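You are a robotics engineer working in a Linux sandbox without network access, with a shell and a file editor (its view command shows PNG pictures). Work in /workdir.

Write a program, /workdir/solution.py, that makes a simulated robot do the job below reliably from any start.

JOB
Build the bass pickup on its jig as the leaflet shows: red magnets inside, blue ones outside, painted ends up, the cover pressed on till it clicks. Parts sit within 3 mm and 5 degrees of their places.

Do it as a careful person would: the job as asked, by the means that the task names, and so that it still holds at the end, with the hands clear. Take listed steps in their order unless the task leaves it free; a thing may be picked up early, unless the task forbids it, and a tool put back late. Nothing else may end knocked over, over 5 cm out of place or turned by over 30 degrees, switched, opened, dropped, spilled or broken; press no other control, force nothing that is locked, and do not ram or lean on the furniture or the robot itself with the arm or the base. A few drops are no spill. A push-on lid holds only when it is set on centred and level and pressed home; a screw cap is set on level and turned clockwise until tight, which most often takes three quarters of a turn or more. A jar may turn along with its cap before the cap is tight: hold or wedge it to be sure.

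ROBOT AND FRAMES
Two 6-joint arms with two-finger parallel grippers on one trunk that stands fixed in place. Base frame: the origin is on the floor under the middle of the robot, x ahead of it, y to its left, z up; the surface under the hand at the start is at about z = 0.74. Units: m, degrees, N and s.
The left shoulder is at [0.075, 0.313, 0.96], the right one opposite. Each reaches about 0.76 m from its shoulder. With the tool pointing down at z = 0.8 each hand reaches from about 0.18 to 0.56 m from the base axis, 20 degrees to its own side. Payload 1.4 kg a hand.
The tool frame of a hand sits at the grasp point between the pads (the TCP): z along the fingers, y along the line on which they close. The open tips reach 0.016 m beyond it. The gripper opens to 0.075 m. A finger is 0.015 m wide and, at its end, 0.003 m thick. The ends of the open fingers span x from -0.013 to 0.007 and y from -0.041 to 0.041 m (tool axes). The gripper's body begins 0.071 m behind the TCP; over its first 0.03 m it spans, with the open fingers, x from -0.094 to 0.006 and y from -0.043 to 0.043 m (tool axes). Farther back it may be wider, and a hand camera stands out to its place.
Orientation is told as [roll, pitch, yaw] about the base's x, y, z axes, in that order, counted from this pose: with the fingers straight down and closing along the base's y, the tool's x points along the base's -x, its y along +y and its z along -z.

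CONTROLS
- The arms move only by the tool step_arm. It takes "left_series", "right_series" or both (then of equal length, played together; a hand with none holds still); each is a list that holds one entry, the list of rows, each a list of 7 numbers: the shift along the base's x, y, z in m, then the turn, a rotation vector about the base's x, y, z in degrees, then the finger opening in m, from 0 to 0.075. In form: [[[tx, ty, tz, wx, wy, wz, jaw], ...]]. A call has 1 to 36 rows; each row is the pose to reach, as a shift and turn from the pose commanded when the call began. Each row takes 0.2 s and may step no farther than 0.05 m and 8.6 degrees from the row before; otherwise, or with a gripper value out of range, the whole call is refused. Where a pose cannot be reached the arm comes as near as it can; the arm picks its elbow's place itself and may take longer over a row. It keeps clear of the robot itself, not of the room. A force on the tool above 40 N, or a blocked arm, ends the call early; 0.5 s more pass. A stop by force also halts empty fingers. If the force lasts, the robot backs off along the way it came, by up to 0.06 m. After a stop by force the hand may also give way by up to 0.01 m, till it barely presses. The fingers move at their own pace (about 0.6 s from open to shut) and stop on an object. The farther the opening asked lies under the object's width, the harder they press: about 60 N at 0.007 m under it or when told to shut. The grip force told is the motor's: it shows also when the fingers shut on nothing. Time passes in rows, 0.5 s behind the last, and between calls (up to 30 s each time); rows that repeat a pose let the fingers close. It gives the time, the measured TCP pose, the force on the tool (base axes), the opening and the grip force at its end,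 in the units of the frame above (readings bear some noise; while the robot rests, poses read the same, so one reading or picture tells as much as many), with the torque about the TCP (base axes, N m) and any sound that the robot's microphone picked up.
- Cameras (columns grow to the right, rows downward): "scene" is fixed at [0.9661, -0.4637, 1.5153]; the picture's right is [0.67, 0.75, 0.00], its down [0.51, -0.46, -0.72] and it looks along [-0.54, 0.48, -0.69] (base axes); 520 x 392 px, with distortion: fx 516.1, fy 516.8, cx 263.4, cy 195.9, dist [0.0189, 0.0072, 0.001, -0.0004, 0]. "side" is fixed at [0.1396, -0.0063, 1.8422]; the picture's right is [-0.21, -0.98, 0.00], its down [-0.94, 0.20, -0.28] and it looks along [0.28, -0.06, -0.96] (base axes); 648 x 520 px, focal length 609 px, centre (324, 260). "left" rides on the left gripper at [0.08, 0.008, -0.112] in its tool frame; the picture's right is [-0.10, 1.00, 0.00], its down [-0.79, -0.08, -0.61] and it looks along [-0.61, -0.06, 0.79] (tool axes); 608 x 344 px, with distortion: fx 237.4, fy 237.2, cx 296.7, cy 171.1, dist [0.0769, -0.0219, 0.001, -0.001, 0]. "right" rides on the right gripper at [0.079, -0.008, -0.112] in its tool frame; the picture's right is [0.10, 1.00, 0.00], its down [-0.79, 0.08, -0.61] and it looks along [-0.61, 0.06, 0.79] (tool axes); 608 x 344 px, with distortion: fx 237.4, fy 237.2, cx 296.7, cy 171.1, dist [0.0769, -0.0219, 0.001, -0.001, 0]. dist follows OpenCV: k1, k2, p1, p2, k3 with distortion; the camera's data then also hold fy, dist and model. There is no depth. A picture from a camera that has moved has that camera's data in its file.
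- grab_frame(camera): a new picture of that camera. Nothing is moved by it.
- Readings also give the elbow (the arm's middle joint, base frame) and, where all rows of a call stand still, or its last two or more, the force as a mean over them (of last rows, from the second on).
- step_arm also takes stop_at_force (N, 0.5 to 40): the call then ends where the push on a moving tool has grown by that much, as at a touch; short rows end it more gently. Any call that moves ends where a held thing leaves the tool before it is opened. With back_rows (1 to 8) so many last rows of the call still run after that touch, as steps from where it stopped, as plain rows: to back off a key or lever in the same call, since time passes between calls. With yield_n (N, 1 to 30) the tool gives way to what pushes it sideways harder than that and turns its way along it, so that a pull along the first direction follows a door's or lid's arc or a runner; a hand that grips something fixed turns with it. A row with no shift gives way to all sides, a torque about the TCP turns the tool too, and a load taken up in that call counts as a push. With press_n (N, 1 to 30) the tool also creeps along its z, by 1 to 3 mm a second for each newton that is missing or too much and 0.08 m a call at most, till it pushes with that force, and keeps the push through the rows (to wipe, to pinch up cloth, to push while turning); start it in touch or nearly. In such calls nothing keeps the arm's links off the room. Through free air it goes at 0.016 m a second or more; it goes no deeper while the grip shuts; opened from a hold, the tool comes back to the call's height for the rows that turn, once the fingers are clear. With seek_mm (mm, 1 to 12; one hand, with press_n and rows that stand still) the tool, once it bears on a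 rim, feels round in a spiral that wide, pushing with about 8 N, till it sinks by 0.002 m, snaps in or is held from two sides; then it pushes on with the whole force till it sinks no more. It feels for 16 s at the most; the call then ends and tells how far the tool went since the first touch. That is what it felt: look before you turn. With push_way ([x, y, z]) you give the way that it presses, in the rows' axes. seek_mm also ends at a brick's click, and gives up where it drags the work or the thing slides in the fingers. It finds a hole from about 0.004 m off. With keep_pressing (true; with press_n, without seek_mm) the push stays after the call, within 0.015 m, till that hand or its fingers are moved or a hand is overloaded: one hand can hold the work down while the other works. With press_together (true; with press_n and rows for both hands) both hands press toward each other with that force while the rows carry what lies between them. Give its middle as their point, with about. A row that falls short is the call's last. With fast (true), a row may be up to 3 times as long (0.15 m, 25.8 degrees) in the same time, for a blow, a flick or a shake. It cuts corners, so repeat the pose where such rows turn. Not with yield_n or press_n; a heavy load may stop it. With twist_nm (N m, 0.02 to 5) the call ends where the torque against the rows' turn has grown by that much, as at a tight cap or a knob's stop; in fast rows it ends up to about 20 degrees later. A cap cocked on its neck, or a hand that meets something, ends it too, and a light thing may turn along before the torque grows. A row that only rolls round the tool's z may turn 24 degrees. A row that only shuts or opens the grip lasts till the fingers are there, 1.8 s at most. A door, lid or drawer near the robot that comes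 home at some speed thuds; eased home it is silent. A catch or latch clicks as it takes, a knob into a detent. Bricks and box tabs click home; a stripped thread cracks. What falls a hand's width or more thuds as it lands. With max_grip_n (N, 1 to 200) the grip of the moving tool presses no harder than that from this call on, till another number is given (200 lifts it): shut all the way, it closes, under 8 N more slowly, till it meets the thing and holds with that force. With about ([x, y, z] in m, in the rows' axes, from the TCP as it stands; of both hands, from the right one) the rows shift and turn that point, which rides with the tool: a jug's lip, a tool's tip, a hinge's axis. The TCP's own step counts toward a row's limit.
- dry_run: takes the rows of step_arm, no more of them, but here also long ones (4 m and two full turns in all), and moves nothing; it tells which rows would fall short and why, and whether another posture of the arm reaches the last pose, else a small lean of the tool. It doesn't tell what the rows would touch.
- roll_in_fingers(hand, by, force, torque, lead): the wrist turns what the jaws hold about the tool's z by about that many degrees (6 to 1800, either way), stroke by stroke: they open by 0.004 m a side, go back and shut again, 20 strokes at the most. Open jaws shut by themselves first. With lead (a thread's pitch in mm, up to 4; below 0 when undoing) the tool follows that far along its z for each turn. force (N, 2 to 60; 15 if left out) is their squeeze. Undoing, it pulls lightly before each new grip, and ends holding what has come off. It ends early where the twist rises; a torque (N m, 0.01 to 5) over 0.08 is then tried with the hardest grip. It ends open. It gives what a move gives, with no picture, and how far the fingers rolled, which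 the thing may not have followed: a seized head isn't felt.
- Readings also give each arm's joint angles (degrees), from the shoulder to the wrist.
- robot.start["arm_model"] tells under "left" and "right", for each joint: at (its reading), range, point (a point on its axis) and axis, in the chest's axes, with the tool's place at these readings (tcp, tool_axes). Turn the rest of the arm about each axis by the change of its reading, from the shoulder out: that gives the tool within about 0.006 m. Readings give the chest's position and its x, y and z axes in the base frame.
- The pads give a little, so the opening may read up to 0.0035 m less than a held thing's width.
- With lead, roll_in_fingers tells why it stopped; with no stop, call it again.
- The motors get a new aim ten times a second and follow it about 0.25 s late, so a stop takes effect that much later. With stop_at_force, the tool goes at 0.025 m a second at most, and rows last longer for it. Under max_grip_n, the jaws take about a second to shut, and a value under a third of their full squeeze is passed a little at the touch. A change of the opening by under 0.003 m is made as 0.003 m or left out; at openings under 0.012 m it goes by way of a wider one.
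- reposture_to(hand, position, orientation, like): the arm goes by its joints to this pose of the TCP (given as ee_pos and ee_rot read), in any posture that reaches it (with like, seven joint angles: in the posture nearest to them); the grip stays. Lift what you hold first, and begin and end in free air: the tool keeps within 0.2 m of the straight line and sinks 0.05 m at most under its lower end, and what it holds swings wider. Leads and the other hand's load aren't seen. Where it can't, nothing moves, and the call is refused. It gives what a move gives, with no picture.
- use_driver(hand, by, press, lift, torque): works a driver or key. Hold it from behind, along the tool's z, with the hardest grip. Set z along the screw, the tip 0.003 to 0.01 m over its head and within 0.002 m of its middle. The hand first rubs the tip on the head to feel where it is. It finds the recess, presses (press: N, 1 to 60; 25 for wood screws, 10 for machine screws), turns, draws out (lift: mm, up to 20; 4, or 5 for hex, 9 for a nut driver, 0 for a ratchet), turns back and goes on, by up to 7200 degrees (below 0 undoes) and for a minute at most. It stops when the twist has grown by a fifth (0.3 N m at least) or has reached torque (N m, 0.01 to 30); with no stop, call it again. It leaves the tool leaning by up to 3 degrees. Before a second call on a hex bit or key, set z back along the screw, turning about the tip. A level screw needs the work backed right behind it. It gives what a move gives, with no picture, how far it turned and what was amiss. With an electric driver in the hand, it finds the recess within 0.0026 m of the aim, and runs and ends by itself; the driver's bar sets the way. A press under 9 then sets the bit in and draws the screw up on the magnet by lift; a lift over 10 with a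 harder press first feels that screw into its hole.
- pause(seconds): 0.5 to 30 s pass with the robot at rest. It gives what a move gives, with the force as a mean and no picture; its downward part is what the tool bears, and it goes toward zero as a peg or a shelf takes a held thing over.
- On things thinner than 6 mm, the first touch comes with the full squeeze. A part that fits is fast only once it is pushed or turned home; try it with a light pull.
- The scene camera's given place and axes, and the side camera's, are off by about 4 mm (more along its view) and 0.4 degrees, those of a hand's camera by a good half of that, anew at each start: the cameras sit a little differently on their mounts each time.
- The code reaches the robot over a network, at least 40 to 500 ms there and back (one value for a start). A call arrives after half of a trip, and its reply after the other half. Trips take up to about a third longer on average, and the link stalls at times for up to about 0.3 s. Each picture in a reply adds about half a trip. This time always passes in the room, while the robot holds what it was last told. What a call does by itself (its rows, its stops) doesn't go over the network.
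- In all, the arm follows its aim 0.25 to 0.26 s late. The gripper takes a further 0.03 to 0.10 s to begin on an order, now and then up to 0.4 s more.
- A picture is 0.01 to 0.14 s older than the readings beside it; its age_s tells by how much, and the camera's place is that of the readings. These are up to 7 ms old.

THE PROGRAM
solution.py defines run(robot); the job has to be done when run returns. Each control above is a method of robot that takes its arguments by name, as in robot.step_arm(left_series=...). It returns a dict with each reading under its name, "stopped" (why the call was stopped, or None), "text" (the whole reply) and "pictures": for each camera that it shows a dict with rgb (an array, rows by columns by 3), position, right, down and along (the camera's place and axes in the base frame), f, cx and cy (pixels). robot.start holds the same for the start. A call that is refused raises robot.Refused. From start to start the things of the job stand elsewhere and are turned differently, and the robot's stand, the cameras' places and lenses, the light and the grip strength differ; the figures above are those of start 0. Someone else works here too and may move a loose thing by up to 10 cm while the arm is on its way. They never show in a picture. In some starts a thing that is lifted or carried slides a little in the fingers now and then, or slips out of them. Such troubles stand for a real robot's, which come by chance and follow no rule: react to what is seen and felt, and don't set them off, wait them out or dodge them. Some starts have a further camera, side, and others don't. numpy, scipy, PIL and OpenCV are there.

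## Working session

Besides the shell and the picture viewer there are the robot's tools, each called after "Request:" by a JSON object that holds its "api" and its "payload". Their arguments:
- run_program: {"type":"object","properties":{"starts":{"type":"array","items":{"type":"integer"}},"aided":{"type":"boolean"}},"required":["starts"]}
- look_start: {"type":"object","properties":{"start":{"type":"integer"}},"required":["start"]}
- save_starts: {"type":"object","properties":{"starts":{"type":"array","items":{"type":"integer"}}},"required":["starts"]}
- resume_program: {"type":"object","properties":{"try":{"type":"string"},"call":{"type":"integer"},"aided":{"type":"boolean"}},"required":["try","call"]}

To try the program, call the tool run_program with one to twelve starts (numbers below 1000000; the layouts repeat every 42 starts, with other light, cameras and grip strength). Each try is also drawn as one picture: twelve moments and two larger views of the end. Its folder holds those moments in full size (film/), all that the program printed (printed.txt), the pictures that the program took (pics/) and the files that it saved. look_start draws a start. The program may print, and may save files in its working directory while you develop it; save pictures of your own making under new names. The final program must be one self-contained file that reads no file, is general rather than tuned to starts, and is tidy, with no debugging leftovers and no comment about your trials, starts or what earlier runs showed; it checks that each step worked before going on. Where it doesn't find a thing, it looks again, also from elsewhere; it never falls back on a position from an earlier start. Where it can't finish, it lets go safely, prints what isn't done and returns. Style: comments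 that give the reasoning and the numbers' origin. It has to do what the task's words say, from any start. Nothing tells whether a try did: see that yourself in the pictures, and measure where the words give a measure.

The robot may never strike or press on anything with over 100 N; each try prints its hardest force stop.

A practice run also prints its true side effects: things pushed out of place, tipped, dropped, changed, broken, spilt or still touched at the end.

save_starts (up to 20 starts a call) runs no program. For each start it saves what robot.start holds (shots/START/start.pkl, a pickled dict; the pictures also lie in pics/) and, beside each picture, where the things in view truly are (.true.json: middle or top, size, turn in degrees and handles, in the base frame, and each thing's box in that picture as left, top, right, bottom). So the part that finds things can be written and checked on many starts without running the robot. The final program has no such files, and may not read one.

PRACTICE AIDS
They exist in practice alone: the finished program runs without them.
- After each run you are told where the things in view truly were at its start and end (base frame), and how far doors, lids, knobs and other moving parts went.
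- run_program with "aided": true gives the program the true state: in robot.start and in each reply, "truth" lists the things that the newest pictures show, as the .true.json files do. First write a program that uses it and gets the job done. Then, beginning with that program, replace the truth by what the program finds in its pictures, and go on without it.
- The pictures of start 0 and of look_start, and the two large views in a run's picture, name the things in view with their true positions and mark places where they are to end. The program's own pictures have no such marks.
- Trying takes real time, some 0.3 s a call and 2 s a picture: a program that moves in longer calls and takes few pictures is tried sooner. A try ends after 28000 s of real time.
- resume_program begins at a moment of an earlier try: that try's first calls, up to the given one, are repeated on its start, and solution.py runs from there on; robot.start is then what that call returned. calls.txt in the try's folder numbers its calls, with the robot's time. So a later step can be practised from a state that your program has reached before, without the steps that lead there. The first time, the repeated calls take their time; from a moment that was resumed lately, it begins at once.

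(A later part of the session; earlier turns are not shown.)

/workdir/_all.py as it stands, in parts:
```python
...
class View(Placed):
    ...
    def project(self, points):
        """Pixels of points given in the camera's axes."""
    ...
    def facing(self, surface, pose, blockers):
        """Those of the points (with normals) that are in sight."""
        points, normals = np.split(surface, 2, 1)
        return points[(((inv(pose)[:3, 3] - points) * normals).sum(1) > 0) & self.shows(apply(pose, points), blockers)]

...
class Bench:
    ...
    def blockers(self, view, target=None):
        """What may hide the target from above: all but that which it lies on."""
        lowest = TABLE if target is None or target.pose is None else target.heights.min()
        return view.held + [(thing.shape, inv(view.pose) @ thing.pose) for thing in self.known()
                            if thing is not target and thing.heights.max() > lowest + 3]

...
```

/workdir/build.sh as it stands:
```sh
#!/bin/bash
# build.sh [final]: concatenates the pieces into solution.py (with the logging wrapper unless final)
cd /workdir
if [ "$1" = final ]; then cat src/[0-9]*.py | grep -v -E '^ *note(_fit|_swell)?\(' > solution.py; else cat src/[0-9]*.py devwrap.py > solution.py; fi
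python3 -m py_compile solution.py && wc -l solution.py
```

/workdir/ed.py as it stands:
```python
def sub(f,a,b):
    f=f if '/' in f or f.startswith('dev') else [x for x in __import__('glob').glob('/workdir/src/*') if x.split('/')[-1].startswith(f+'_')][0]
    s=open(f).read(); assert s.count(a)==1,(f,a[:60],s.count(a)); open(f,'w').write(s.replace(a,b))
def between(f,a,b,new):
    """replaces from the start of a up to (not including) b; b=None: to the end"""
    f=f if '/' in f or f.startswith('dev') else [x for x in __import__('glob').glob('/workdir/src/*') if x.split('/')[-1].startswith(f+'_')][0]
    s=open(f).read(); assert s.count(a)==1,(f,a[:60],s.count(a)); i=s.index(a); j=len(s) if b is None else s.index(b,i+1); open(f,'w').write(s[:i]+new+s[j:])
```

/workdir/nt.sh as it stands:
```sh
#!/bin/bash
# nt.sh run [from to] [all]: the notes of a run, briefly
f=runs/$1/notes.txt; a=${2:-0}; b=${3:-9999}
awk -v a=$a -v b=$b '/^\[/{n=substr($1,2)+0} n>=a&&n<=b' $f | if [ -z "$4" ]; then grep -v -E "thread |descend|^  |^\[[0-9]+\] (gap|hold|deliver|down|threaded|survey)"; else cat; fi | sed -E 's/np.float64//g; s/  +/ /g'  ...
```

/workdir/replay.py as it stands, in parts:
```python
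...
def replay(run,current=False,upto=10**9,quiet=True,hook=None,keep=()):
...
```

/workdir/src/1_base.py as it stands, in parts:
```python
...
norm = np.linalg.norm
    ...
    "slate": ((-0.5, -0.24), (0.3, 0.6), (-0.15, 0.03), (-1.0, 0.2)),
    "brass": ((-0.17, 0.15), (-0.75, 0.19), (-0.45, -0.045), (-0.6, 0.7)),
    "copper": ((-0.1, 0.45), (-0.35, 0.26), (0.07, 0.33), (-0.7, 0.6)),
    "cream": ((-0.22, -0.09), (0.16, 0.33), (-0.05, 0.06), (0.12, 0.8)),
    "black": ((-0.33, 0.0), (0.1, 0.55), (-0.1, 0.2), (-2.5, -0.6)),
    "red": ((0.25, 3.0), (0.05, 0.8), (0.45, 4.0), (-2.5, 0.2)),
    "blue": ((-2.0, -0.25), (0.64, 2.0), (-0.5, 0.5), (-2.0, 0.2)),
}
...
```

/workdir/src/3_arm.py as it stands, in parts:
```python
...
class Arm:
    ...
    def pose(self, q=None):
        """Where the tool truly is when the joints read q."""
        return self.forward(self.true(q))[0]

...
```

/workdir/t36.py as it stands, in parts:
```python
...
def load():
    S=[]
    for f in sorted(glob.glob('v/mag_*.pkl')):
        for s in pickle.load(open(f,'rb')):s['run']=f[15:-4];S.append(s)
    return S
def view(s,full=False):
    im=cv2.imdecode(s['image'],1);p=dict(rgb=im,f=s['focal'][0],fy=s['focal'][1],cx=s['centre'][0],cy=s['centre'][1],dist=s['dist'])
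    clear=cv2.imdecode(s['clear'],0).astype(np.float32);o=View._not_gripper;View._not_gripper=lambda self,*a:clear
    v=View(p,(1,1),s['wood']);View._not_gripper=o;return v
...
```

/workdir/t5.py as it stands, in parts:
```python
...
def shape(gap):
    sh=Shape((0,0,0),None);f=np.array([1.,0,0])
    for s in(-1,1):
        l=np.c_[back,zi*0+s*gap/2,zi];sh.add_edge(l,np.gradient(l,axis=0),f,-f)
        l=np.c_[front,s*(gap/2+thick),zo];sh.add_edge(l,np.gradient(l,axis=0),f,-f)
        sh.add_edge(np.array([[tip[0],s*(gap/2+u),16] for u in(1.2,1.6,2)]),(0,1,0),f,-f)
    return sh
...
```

```bash
cd /workdir && cp -r src src_030; ./nt.sh 030_start13 0 120 a | head -90; ls runs/030_start13/fits | tr '\n' ' '
```

```text
[15] survey 
 jig [464.30 102.70 740.00] -89 0 
 plate board [462.50 317.70 740.00] -89 0 
 magnet board [ 465.90 -112.50 740.00] -90 0 
 baseplate [391.70 383.90 751.10] -21 7 
 coil [ 397.10 -112.10 752.00] -150 14 
 top plate [468.60 314.90 757.10] -179 1 
 cover [379.80 252.90 746.50] -86 19 
 blue magnet [432.90 -7.40 740.00] 0 0 
 red magnet [481.20 -13.10 740.00] 0 0 
 red magnet [ 462.10 -205.20 740.00] 0 0 
 blue magnet [ 436.50 -178.80 745.00] 0 0
[15] route baseplate left c0.7 lean-8 x-18 z-1.0 yaw-21
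[23] descend baseplate [-4.07 -0.05 -2.81] -1.60
[27] descend baseplate [-0.65 -0.53 0.54] -0.70
[28] gap 41.60
[30] hold [ 0.75 0.02 0.42 -0.27 0.16 0.05]
[30] deliver 0.00 3 0.00
[34] thread [-3.91 1.95 6.63 0.43 0.13 -0.19] [ 0.00 0.97 0.00 -0.72 -1.32 0.28]
[36] thread [-0.47 3.06 6.78 0.45 -0.91 -0.27] [ 0.00 0.98 0.00 -0.19 -0.55 0.30]
[38] thread [ 1.22 2.72 6.83 0.24 -1.39 0.11] [ 0.00 0.98 0.00 -0.06 -0.08 -0.12]
[40] thread [-0.12 -0.14 -0.78 -0.66 -0.81 0.08] [ 0.00 0.00 0.00 -0.03 -0.02 -0.08]
[42] thread [-0.79 -0.41 -8.73 -0.80 -0.66 -0.02] [ 0.00 0.00 0.00 -0.16 -0.16 0.03]
[42] threaded
[47] left baseplate 1.05 0.18 0.28
[47] route coil left c0.0 lean-0 x-10 z3.0 yaw-151
[50] TROUBLE the coil is not where it was
[68] survey 
 jig [463.80 105.90 740.00] -89 0 
 plate board [460.80 320.90 740.00] -89 0 
 magnet board [ 466.80 -109.40 740.00] -89 0 
 baseplate [463.80 105.90 756.10] -89 0 
 coil [ 398.10 -109.30 751.80] -150 13 
 top plate [466.80 318.00 757.10] -179 1 
 cover [378.60 255.60 746.30] -86 19 
 blue magnet [433.00 -5.20 740.00] 0 0 
 red magnet [480.40 -9.70 740.00] 0 0 
 red magnet [ 464.90 -203.90 740.00] 0 0 
 blue magnet [ 437.80 -175.80 745.00] 0 0
[68] route coil left c3.2 lean4 x-10 z3.5 yaw-151
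[73] TROUBLE the coil is not where it was
[91] survey 
 jig [464.10 107.10 739.90] -89 0 
 plate board [460.40 322.20 740.00] -89 0 
 magnet board [ 467.60 -108.00 740.00] -89 0 
 baseplate [464.10 107.10 756.00] -89 0 
 coil [ 398.90 -108.20 751.80] -150 14 
 top plate [465.70 319.10 758.40] -179 5 
 cover [378.40 256.70 746.30] -86 19 
 blue magnet [433.40 -3.70 740.00] 0 0 
 red magnet [481.10 -8.70 740.00] 0 0 
 red magnet [ 466.00 -202.50 740.00] 0 0 
 blue magnet [ 438.80 -174.50 745.00] 0 0
[91] route coil left c3.4 lean4 x-10 z3.5 yaw-151
[96] TROUBLE the coil is not where it was
[114] survey 
 jig [464.30 107.90 739.90] -89 0 
 plate board [460.40 323.00 740.00] -89 0 
 magnet board [ 468.30 -107.20 740.00] -89 0 
 baseplate [464.30 107.90 756.00] -89 0 
 coil [ 399.60 -107.60 751.80] -149 14 
 top plate [466.50 320.10 757.10] -179 1 
 cover [378.50 257.30 746.30] -85 19 
 blue magnet [433.90 -3.20 740.00] 0 0 
 red magnet [481.70 -8.10 740.00] 0 0 
 red magnet [ 466.90 -201.50 740.00] 0 0 
 blue magnet [ 439.50 -173.70 745.00] 0 0
[114] route coil left c6.2 lean-4 x-18 z3.5 yaw-151
[119] TROUBLE the coil is not where it was
003.jpg 005.jpg 007.jpg 011.jpg 013.jpg 015.jpg 019.jpg 021.jpg 023.jpg 025.jpg 027.jpg 030.jpg 032.jpg 034.jpg 036.jpg 038.jpg 040.jpg 042.jpg 047.jpg 050.jpg 056.jpg 058.jpg 060.jpg 064.jpg 066.jpg 068.jpg 073.jpg 079.jpg 081.jpg 083.jpg 087.jpg 089.jpg 091.jpg 096.jpg 102.jpg 104.jpg 106.jpg 110.jpg 112.jpg 114.jpg 119.jpg 125.jpg 127.jpg 129.jpg 133.jpg 135.jpg 137.jpg 142.jpg 148.jpg 150.jpg 152.jpg 156.jpg 158.jpg 160.jpg 165.jpg 171.jpg 173.jpg 175.jpg 179.jpg 181.jpg 183.jpg 188.jpg 
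```

View /workdir/runs/030_start13/fits/050.jpg

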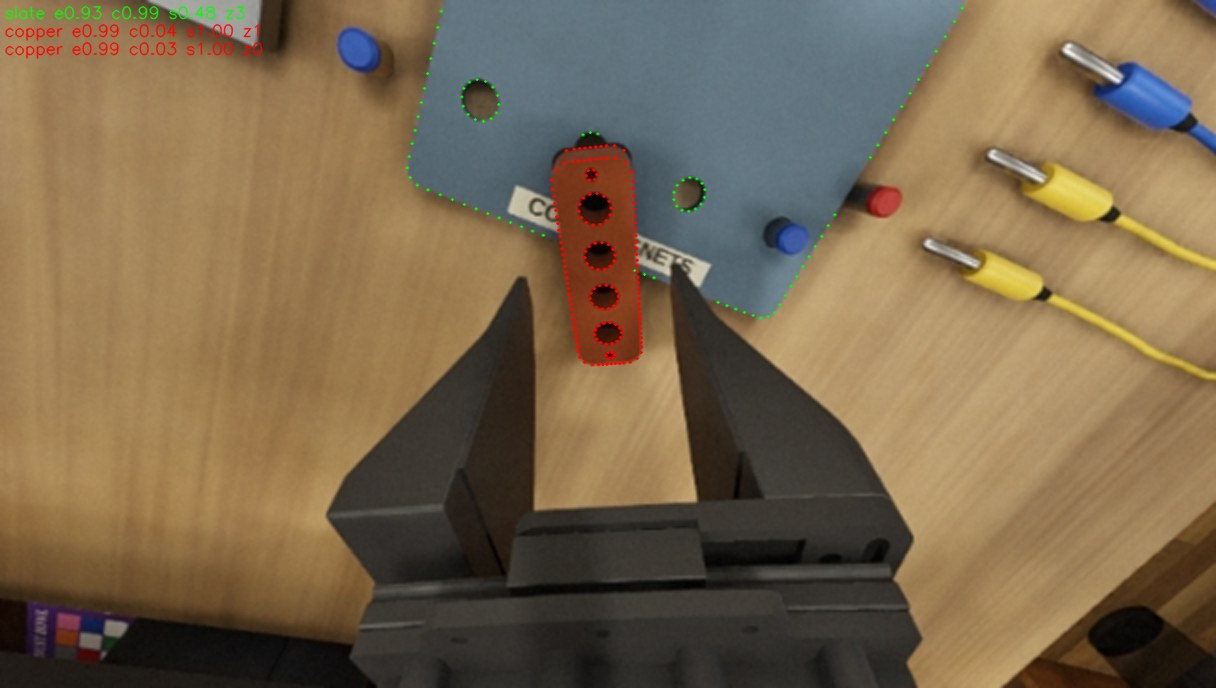

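```bash
cd /workdir && cat replay.py t39.py; cat col.pkl >/dev/null; ls t*.py | wc -l
```

```text
"""replay(run): runs the run's own solution.py (or the present src) against its log, keeping all views"""
import sys,glob,pickle,os,cv2
def replay(run,current=False,upto=10**9,quiet=True,hook=None,keep=()):
    d=sorted(glob.glob(f'/workdir/runs/{run}*'))[0];L=pickle.load(open(d+'/log.pkl','rb'));g={'__name__':'sol'}
    src=''.join(open(f).read() for f in sorted(glob.glob('/workdir/src/[0-9]*.py'))+['/workdir/devwrap.py']) if current else open(d+'/solution.py').read()
    exec(compile(src,'sol','exec'),g);g['DRAW']=False;g['_STATE']['replay']=True
    if quiet:g['print']=lambda *a,**k:None
    def unpack(r):
        r=dict(r);r['pictures']={c:dict(p,rgb=cv2.imdecode(p['rgb'],1)) for c,p in r['pictures'].items()};return r
    class End(BaseException):pass
    class R:
        start=unpack(L[0][2]);k=0;Refused=type('Refused',(Exception,),{})
        def __getattr__(s,n):
            def call(**kw):
                R.k+=1
                if R.k>=len(L) or R.k>upto or L[R.k][0]!=n:raise End()
                return unpack(L[R.k][2])
            return call
    V={};ol=g['Arm'].look
    def look(self):
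        v=ol(self);v.arm=self
        if R.k in keep:V[R.k]=v
        return v
    g['Arm'].look=look
    oi=g['Builder'].__init__
    def init(self,r):g['builder']=self;oi(self,r)
    g['Builder'].__init__=init
    if hook:hook(g)
    try:g['run'](R())
    except End:pass
    g['V']=V;g['L']=L;g['k']=R.k
    return g
from replay import replay
import numpy as np,sys
c=int(sys.argv[2])
def hook(g):
    om=g['Bench'].measure;inv=g['inv'];DEG=g['DEG']
    def m(self,view,thing,start=None,slack=np.zeros((6,6))):
        E=thing.pose.copy();bl=self.blockers(view,thing)
        if view.call==c and thing.name=='top plate':
            P=inv(view.pose)@E;print([ (s.colour,round(view.outline(thing.shape,P,[(s,p)])[4],2)) for s,p in bl],E.round(2))
        f=om(self,view,thing,start,slack)
        if view.call==c:print(thing.name,f'e{f.edges:.2f} c{f.colour:.2f} s{f.seen:.2f} z{f.surprise:.0f}',(g['to_twist'](inv(E)@view.pose@f.pose)/[1,1,1,DEG,DEG,DEG]).round(1))
        return f
    g['Bench'].measure=m
g=replay(sys.argv[1],upto=c+1,hook=hook)
45
```

```bash
cd /workdir && cat > t45.py <<'E'
"""t45.py run...: tones of well fitted things"""
from replay import replay
import numpy as np,sys,pickle
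for run in sys.argv[1:]:
    out=[]
    def hook(g):
        om=g['Bench'].measure
        def m(self,view,thing,start=None,slack=np.zeros((6,6))):
            bl=self.blockers(view,thing)
            f=om(self,view,thing,start,slack)
            if f.edges>0.8 and f.seen>0.3:
                pts=view.facing(thing.shape.skin,f.pose,bl)
                if len(pts)>4:
                    t=g['sample'](view.tones,view.project(g['apply'](f.pose,pts)))
                    out.append((view.call,thing.shape.colour,thing.name,f.edges,f.colour,np.median(t,0),np.linalg.norm(f.pose[:3,3])))
            return f
        g['Bench'].measure=m
    replay(run,hook=hook)
    pickle.dump(out,open(f'o1/tones_{run}.pkl','wb'))
E
ls -d o1 o2; file o1; 
```

```text
o1
o2bash: file: command not found
```

```bash
cd /workdir && ls -la o1 o2; mkdir -p out; sed -i 's#o1/tones#out/tones#' t45.py; export OMP_NUM_THREADS=1; (timeout 560 python3 t45.py 030_start13 030_start64 030_start73 030_start45 030_start104 &  timeout 560 python3 t45.py 030_start12 030_start16 030_start17 030_start18 030_start19; wait); ls out
```

```text
-rw-r--r-- 1 agent agent  989 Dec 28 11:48 o1
-rw-r--r-- 1 agent agent 1076 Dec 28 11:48 o2
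tones_030_start104.pkl
tones_030_start12.pkl
tones_030_start13.pkl
tones_030_start16.pkl
tones_030_start17.pkl
tones_030_start18.pkl
tones_030_start19.pkl
tones_030_start45.pkl
tones_030_start64.pkl
tones_030_start73.pkl
```

```bash
cd /workdir && cat > t46.py <<'E'
import glob,pickle,numpy as np
np.set_printoptions(precision=2,suppress=True,linewidth=170)
A=[]
for f in sorted(glob.glob('out/tones_*')):
    A+=[(f[10:-4],)+r for r in pickle.load(open(f,'rb'))]
for c in sorted({a[2] for a in A}):
    R=[a for a in A if a[2]==c];T=np.array([a[6] for a in R]);cc=np.array([a[5] for a in R])
    print(c,len(R),'colour<.25:',(cc<.25).sum(),'<.5:',(cc<.5).sum())
    for p in (0,2,50,98,100):print('   ',p,np.percentile(T,p,axis=0))
    for a in sorted(R,key=lambda a:a[5])[:4]:
        if a[5]<.5:print('      ',a[0],a[1],f'e{a[4]:.2f} c{a[5]:.2f}',a[6])
E
python3 t46.py
```

```text
black 77 colour<.25: 0 <.5: 0
    0 [-0.23  0.31  0.02 -1.55]
    2 [-0.21  0.31  0.03 -1.3 ]
    50 [-0.17  0.35  0.05 -1.  ]
    98 [-0.14  0.38  0.07 -0.8 ]
    100 [-0.14  0.39  0.07 -0.73]
blue 86 colour<.25: 1 <.5: 2
    0 [-0.92  0.62 -0.08 -1.55]
    2 [-0.88  0.71 -0.08 -1.53]
    50 [-0.62  1.07  0.06 -0.71]
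    98 [-0.32  1.3   0.18 -0.14]
    100 [-0.22  1.31  0.21 -0.06]
       030_start64 273 e0.95 c0.11 [-0.22  0.62  0.21 -0.91]
       030_start104 174 e1.00 c0.47 [-0.29  0.66  0.15 -0.63]
brass 674 colour<.25: 1 <.5: 17
    0 [-0.15 -0.68 -0.35 -0.82]
    2 [-0.1  -0.62 -0.33 -0.44]
    50 [-0.04 -0.4  -0.29  0.19]
    98 [ 0.16 -0.19 -0.16  0.45]
    100 [ 0.27  0.02 -0.02  0.52]
       030_start45 374 e0.98 c0.23 [ 0.19 -0.62 -0.22 -0.5 ]
       030_start45 372 e0.98 c0.31 [ 0.18 -0.6  -0.22 -0.52]
       030_start45 376 e0.93 c0.33 [ 0.17 -0.64 -0.22 -0.51]
       030_start45 370 e0.96 c0.35 [ 0.17 -0.63 -0.23 -0.52]
copper 474 colour<.25: 15 <.5: 27
    0 [-0.   -0.3   0.09 -1.08]
    2 [ 0.06 -0.28  0.09 -0.83]
    50 [ 0.24 -0.16  0.15 -0.1 ]
    98 [0.51 0.18 0.33 0.23]
    100 [0.55 0.29 0.39 0.34]
       030_start13 73 e0.99 c0.03 [ 0.51 -0.27  0.34 -0.84]
       030_start13 73 e0.99 c0.03 [ 0.51 -0.27  0.34 -0.84]
       030_start13 50 e0.99 c0.03 [ 0.5  -0.27  0.33 -0.82]
       030_start13 50 e0.99 c0.04 [ 0.5  -0.27  0.33 -0.82]
cream 217 colour<.25: 0 <.5: 3
    0 [-0.2   0.14 -0.04 -0.04]
    2 [-0.2   0.19 -0.03  0.2 ]
    50 [-0.16  0.24 -0.    0.38]
    98 [-0.14  0.3   0.01  0.53]
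    100 [-0.11  0.31  0.02  0.59]
       030_start64 327 e0.96 c0.29 [-0.11  0.14 -0.02  0.02]
       030_start16 235 e0.99 c0.41 [-0.13  0.15 -0.03 -0.04]
       030_start12 228 e0.99 c0.43 [-0.15  0.18 -0.04  0.02]
grey 867 colour<.25: 0 <.5: 0
    0 [-0.24  0.26  0.02 -0.4 ]
    2 [-0.23  0.31  0.02 -0.27]
    50 [-0.2   0.36  0.03  0.05]
    98 [-0.16  0.4   0.05  0.32]
    100 [-0.13  0.43  0.05  0.35]
red 83 colour<.25: 2 <.5: 3
    0 [ 0.21  0.11  0.42 -2.83]
    2 [ 0.42  0.12  0.6  -2.35]
    50 [ 1.03  0.23  1.19 -1.16]
    98 [ 1.42  0.31  1.52 -0.4 ]
    100 [ 1.47  0.31  1.58 -0.37]
       030_start17 106 e0.84 c0.02 [ 1.24  0.19  1.39 -2.83]
       030_start104 211 e0.97 c0.23 [ 0.21  0.31  0.42 -0.7 ]
       030_start104 104 e1.00 c0.40 [ 0.35  0.31  0.53 -0.8 ]
slate 496 colour<.25: 0 <.5: 1
    0 [-0.41  0.35 -0.09 -0.46]
    2 [-0.4   0.39 -0.08 -0.33]
    50 [-0.35  0.46 -0.05 -0.13]
    98 [-0.27  0.5  -0.01  0.03]
    100 [-0.24  0.51 -0.    0.11]
       030_start64 11 e0.87 c0.45 [-0.24  0.35 -0.01 -0.07]
```

```bash
cd /workdir && python3 - <<'E'
from ed import *
sub('1','''"brass": ((-0.17, 0.15), (-0.75, 0.19), (-0.45, -0.045), (-0.6, 0.7)),''','''"brass": ((-0.17, 0.3), (-0.85, 0.19), (-0.5, -0.045), (-1.0, 0.7)),''')
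sub('1','''"copper": ((-0.1, 0.45), (-0.35, 0.26), (0.07, 0.33), (-0.7, 0.6)),''','''"copper": ((-0.1, 0.7), (-0.45, 0.3), (0.07, 0.5), (-1.5, 0.6)),''')
sub('1','''"cream": ((-0.22, -0.09), (0.16, 0.33), (-0.05, 0.06), (0.12, 0.8)),''','''"cream": ((-0.24, -0.09), (0.13, 0.33), (-0.06, 0.06), (0.06, 0.8)),''')
sub('1','''(0.45, 4.0), (-2.5, 0.2)),''','''(0.42, 4.0), (-3.3, 0.2)),''')
sub('1','''"red": ((0.25, 3.0),''','''"red": ((0.2, 3.0),''')
sub('1','''"blue": ((-2.0, -0.25), (0.64, 2.0), (-0.5, 0.5), (-2.0, 0.2)),''','''"blue": ((-2.0, -0.2), (0.62, 2.0), (-0.5, 0.5), (-2.5, 0.2)),''')
E
./build.sh; grep -c "slipped out" runs/02[4-9]*/printed.txt runs/03*/printed.txt | grep -v ":0"; grep -h "Setback" runs/02[7-9]*/printed.txt runs/03*/printed.txt | sort | uniq -c; ./nt.sh 030_start45 | grep -B6 -A6 TROUBLE;  ./nt.sh 030_start64 | grep -B6 -A6 TROUBLE
```

```text
1917 solution.py
runs/026_start22/printed.txt:2
runs/026_start3/printed.txt:1
runs/026_start4/printed.txt:1
runs/027_start20/printed.txt:1
runs/027_start22/printed.txt:1
runs/027_start29/printed.txt:1
runs/027_start3/printed.txt:1
runs/027_start38/printed.txt:2
runs/030_start64/printed.txt:1
      1 Setback: no hand gets at the red magnet
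      3 Setback: reposture_to was refused: it found no way there; nothing moved
      1 Setback: the baseplate slipped out of the fingers
      6 Setback: the blue magnet does not go down
      1 Setback: the blue magnet is not where it was
      1 Setback: the blue magnet is not where it was left
      2 Setback: the blue magnet slipped out of the fingers
      8 Setback: the coil is not where it was
      2 Setback: the coil slipped out of the fingers
      1 Setback: the cover slipped out of the fingers
      6 Setback: the cream part is not found
      2 Setback: the fingers did not close on the red magnet
      2 Setback: the left arm does not reach that far
      1 Setback: the left arm stopped short: out of reach
      3 Setback: the red magnet does not go down
      4 Setback: the red magnet is not where it was
      1 Setback: the top plate is not where it should be
      1 Setback: the top plate is not where it was
      8 Setback: the top plate lies so in the hand that it can't go to its seat
      1 Setback: the top plate slipped out of the fingers
[203] route red magnet left c3.7 lean36 x-3 z16.4 yaw-165
[231] missed
[252] left red magnet 0.12 -0.34 0.73
[252] route blue magnet right c6.5 lean4 x-0 z12.5 yaw105 ->rest [390.00 0.00]
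[274] left blue magnet [391.74 -0.75 739.50]
[274] route blue magnet left c1.5 lean28 x-2 z13.0 yaw45
[278] TROUBLE the blue magnet is not where it was
[295] route blue magnet left c4.2 lean28 x-2 z13.0 yaw-150
[333] left blue magnet 0.41 -0.90 0.32
[333] route top plate left c9.3 lean-32 x-10 z2.0 yaw4
[355] left top plate 0.61 -0.47 0.62
[355] route cover left c5.9 lean-44 x-10 z15.2 yaw-4
[385] left cover 0.22 1.22 0.22
[15] route baseplate left c2.5 lean12 x-10 z-0.4 yaw-6
[45] left baseplate 0.80 -0.00 0.27
[45] route coil right c7.0 lean-16 x-10 z5.1 yaw29 ->rest [390.00 -0.00]
[65] left coil [390.90 1.15 741.08]
[65] route coil left c1.3 lean20 x-10 z5.6 yaw45
[79] !! stopped in row 7 (left hand): the held thing left the tool; the commanded pose is now the measured one | []
[79] TROUBLE the coil slipped out of the fingers
[98] route coil left c4.0 lean20 x-10 z5.6 yaw38
[130] left coil 0.59 -0.04 0.41
[130] route red magnet left c2.8 lean36 x-3 z16.4 yaw75
[165] left red magnet 0.38 -0.35 0.38
[165] route red magnet right c5.7 lean4 x-0 z15.5 yaw-0 ->rest [390.00 0.00]
[185] left red magnet [389.08 -1.86 739.74]
```

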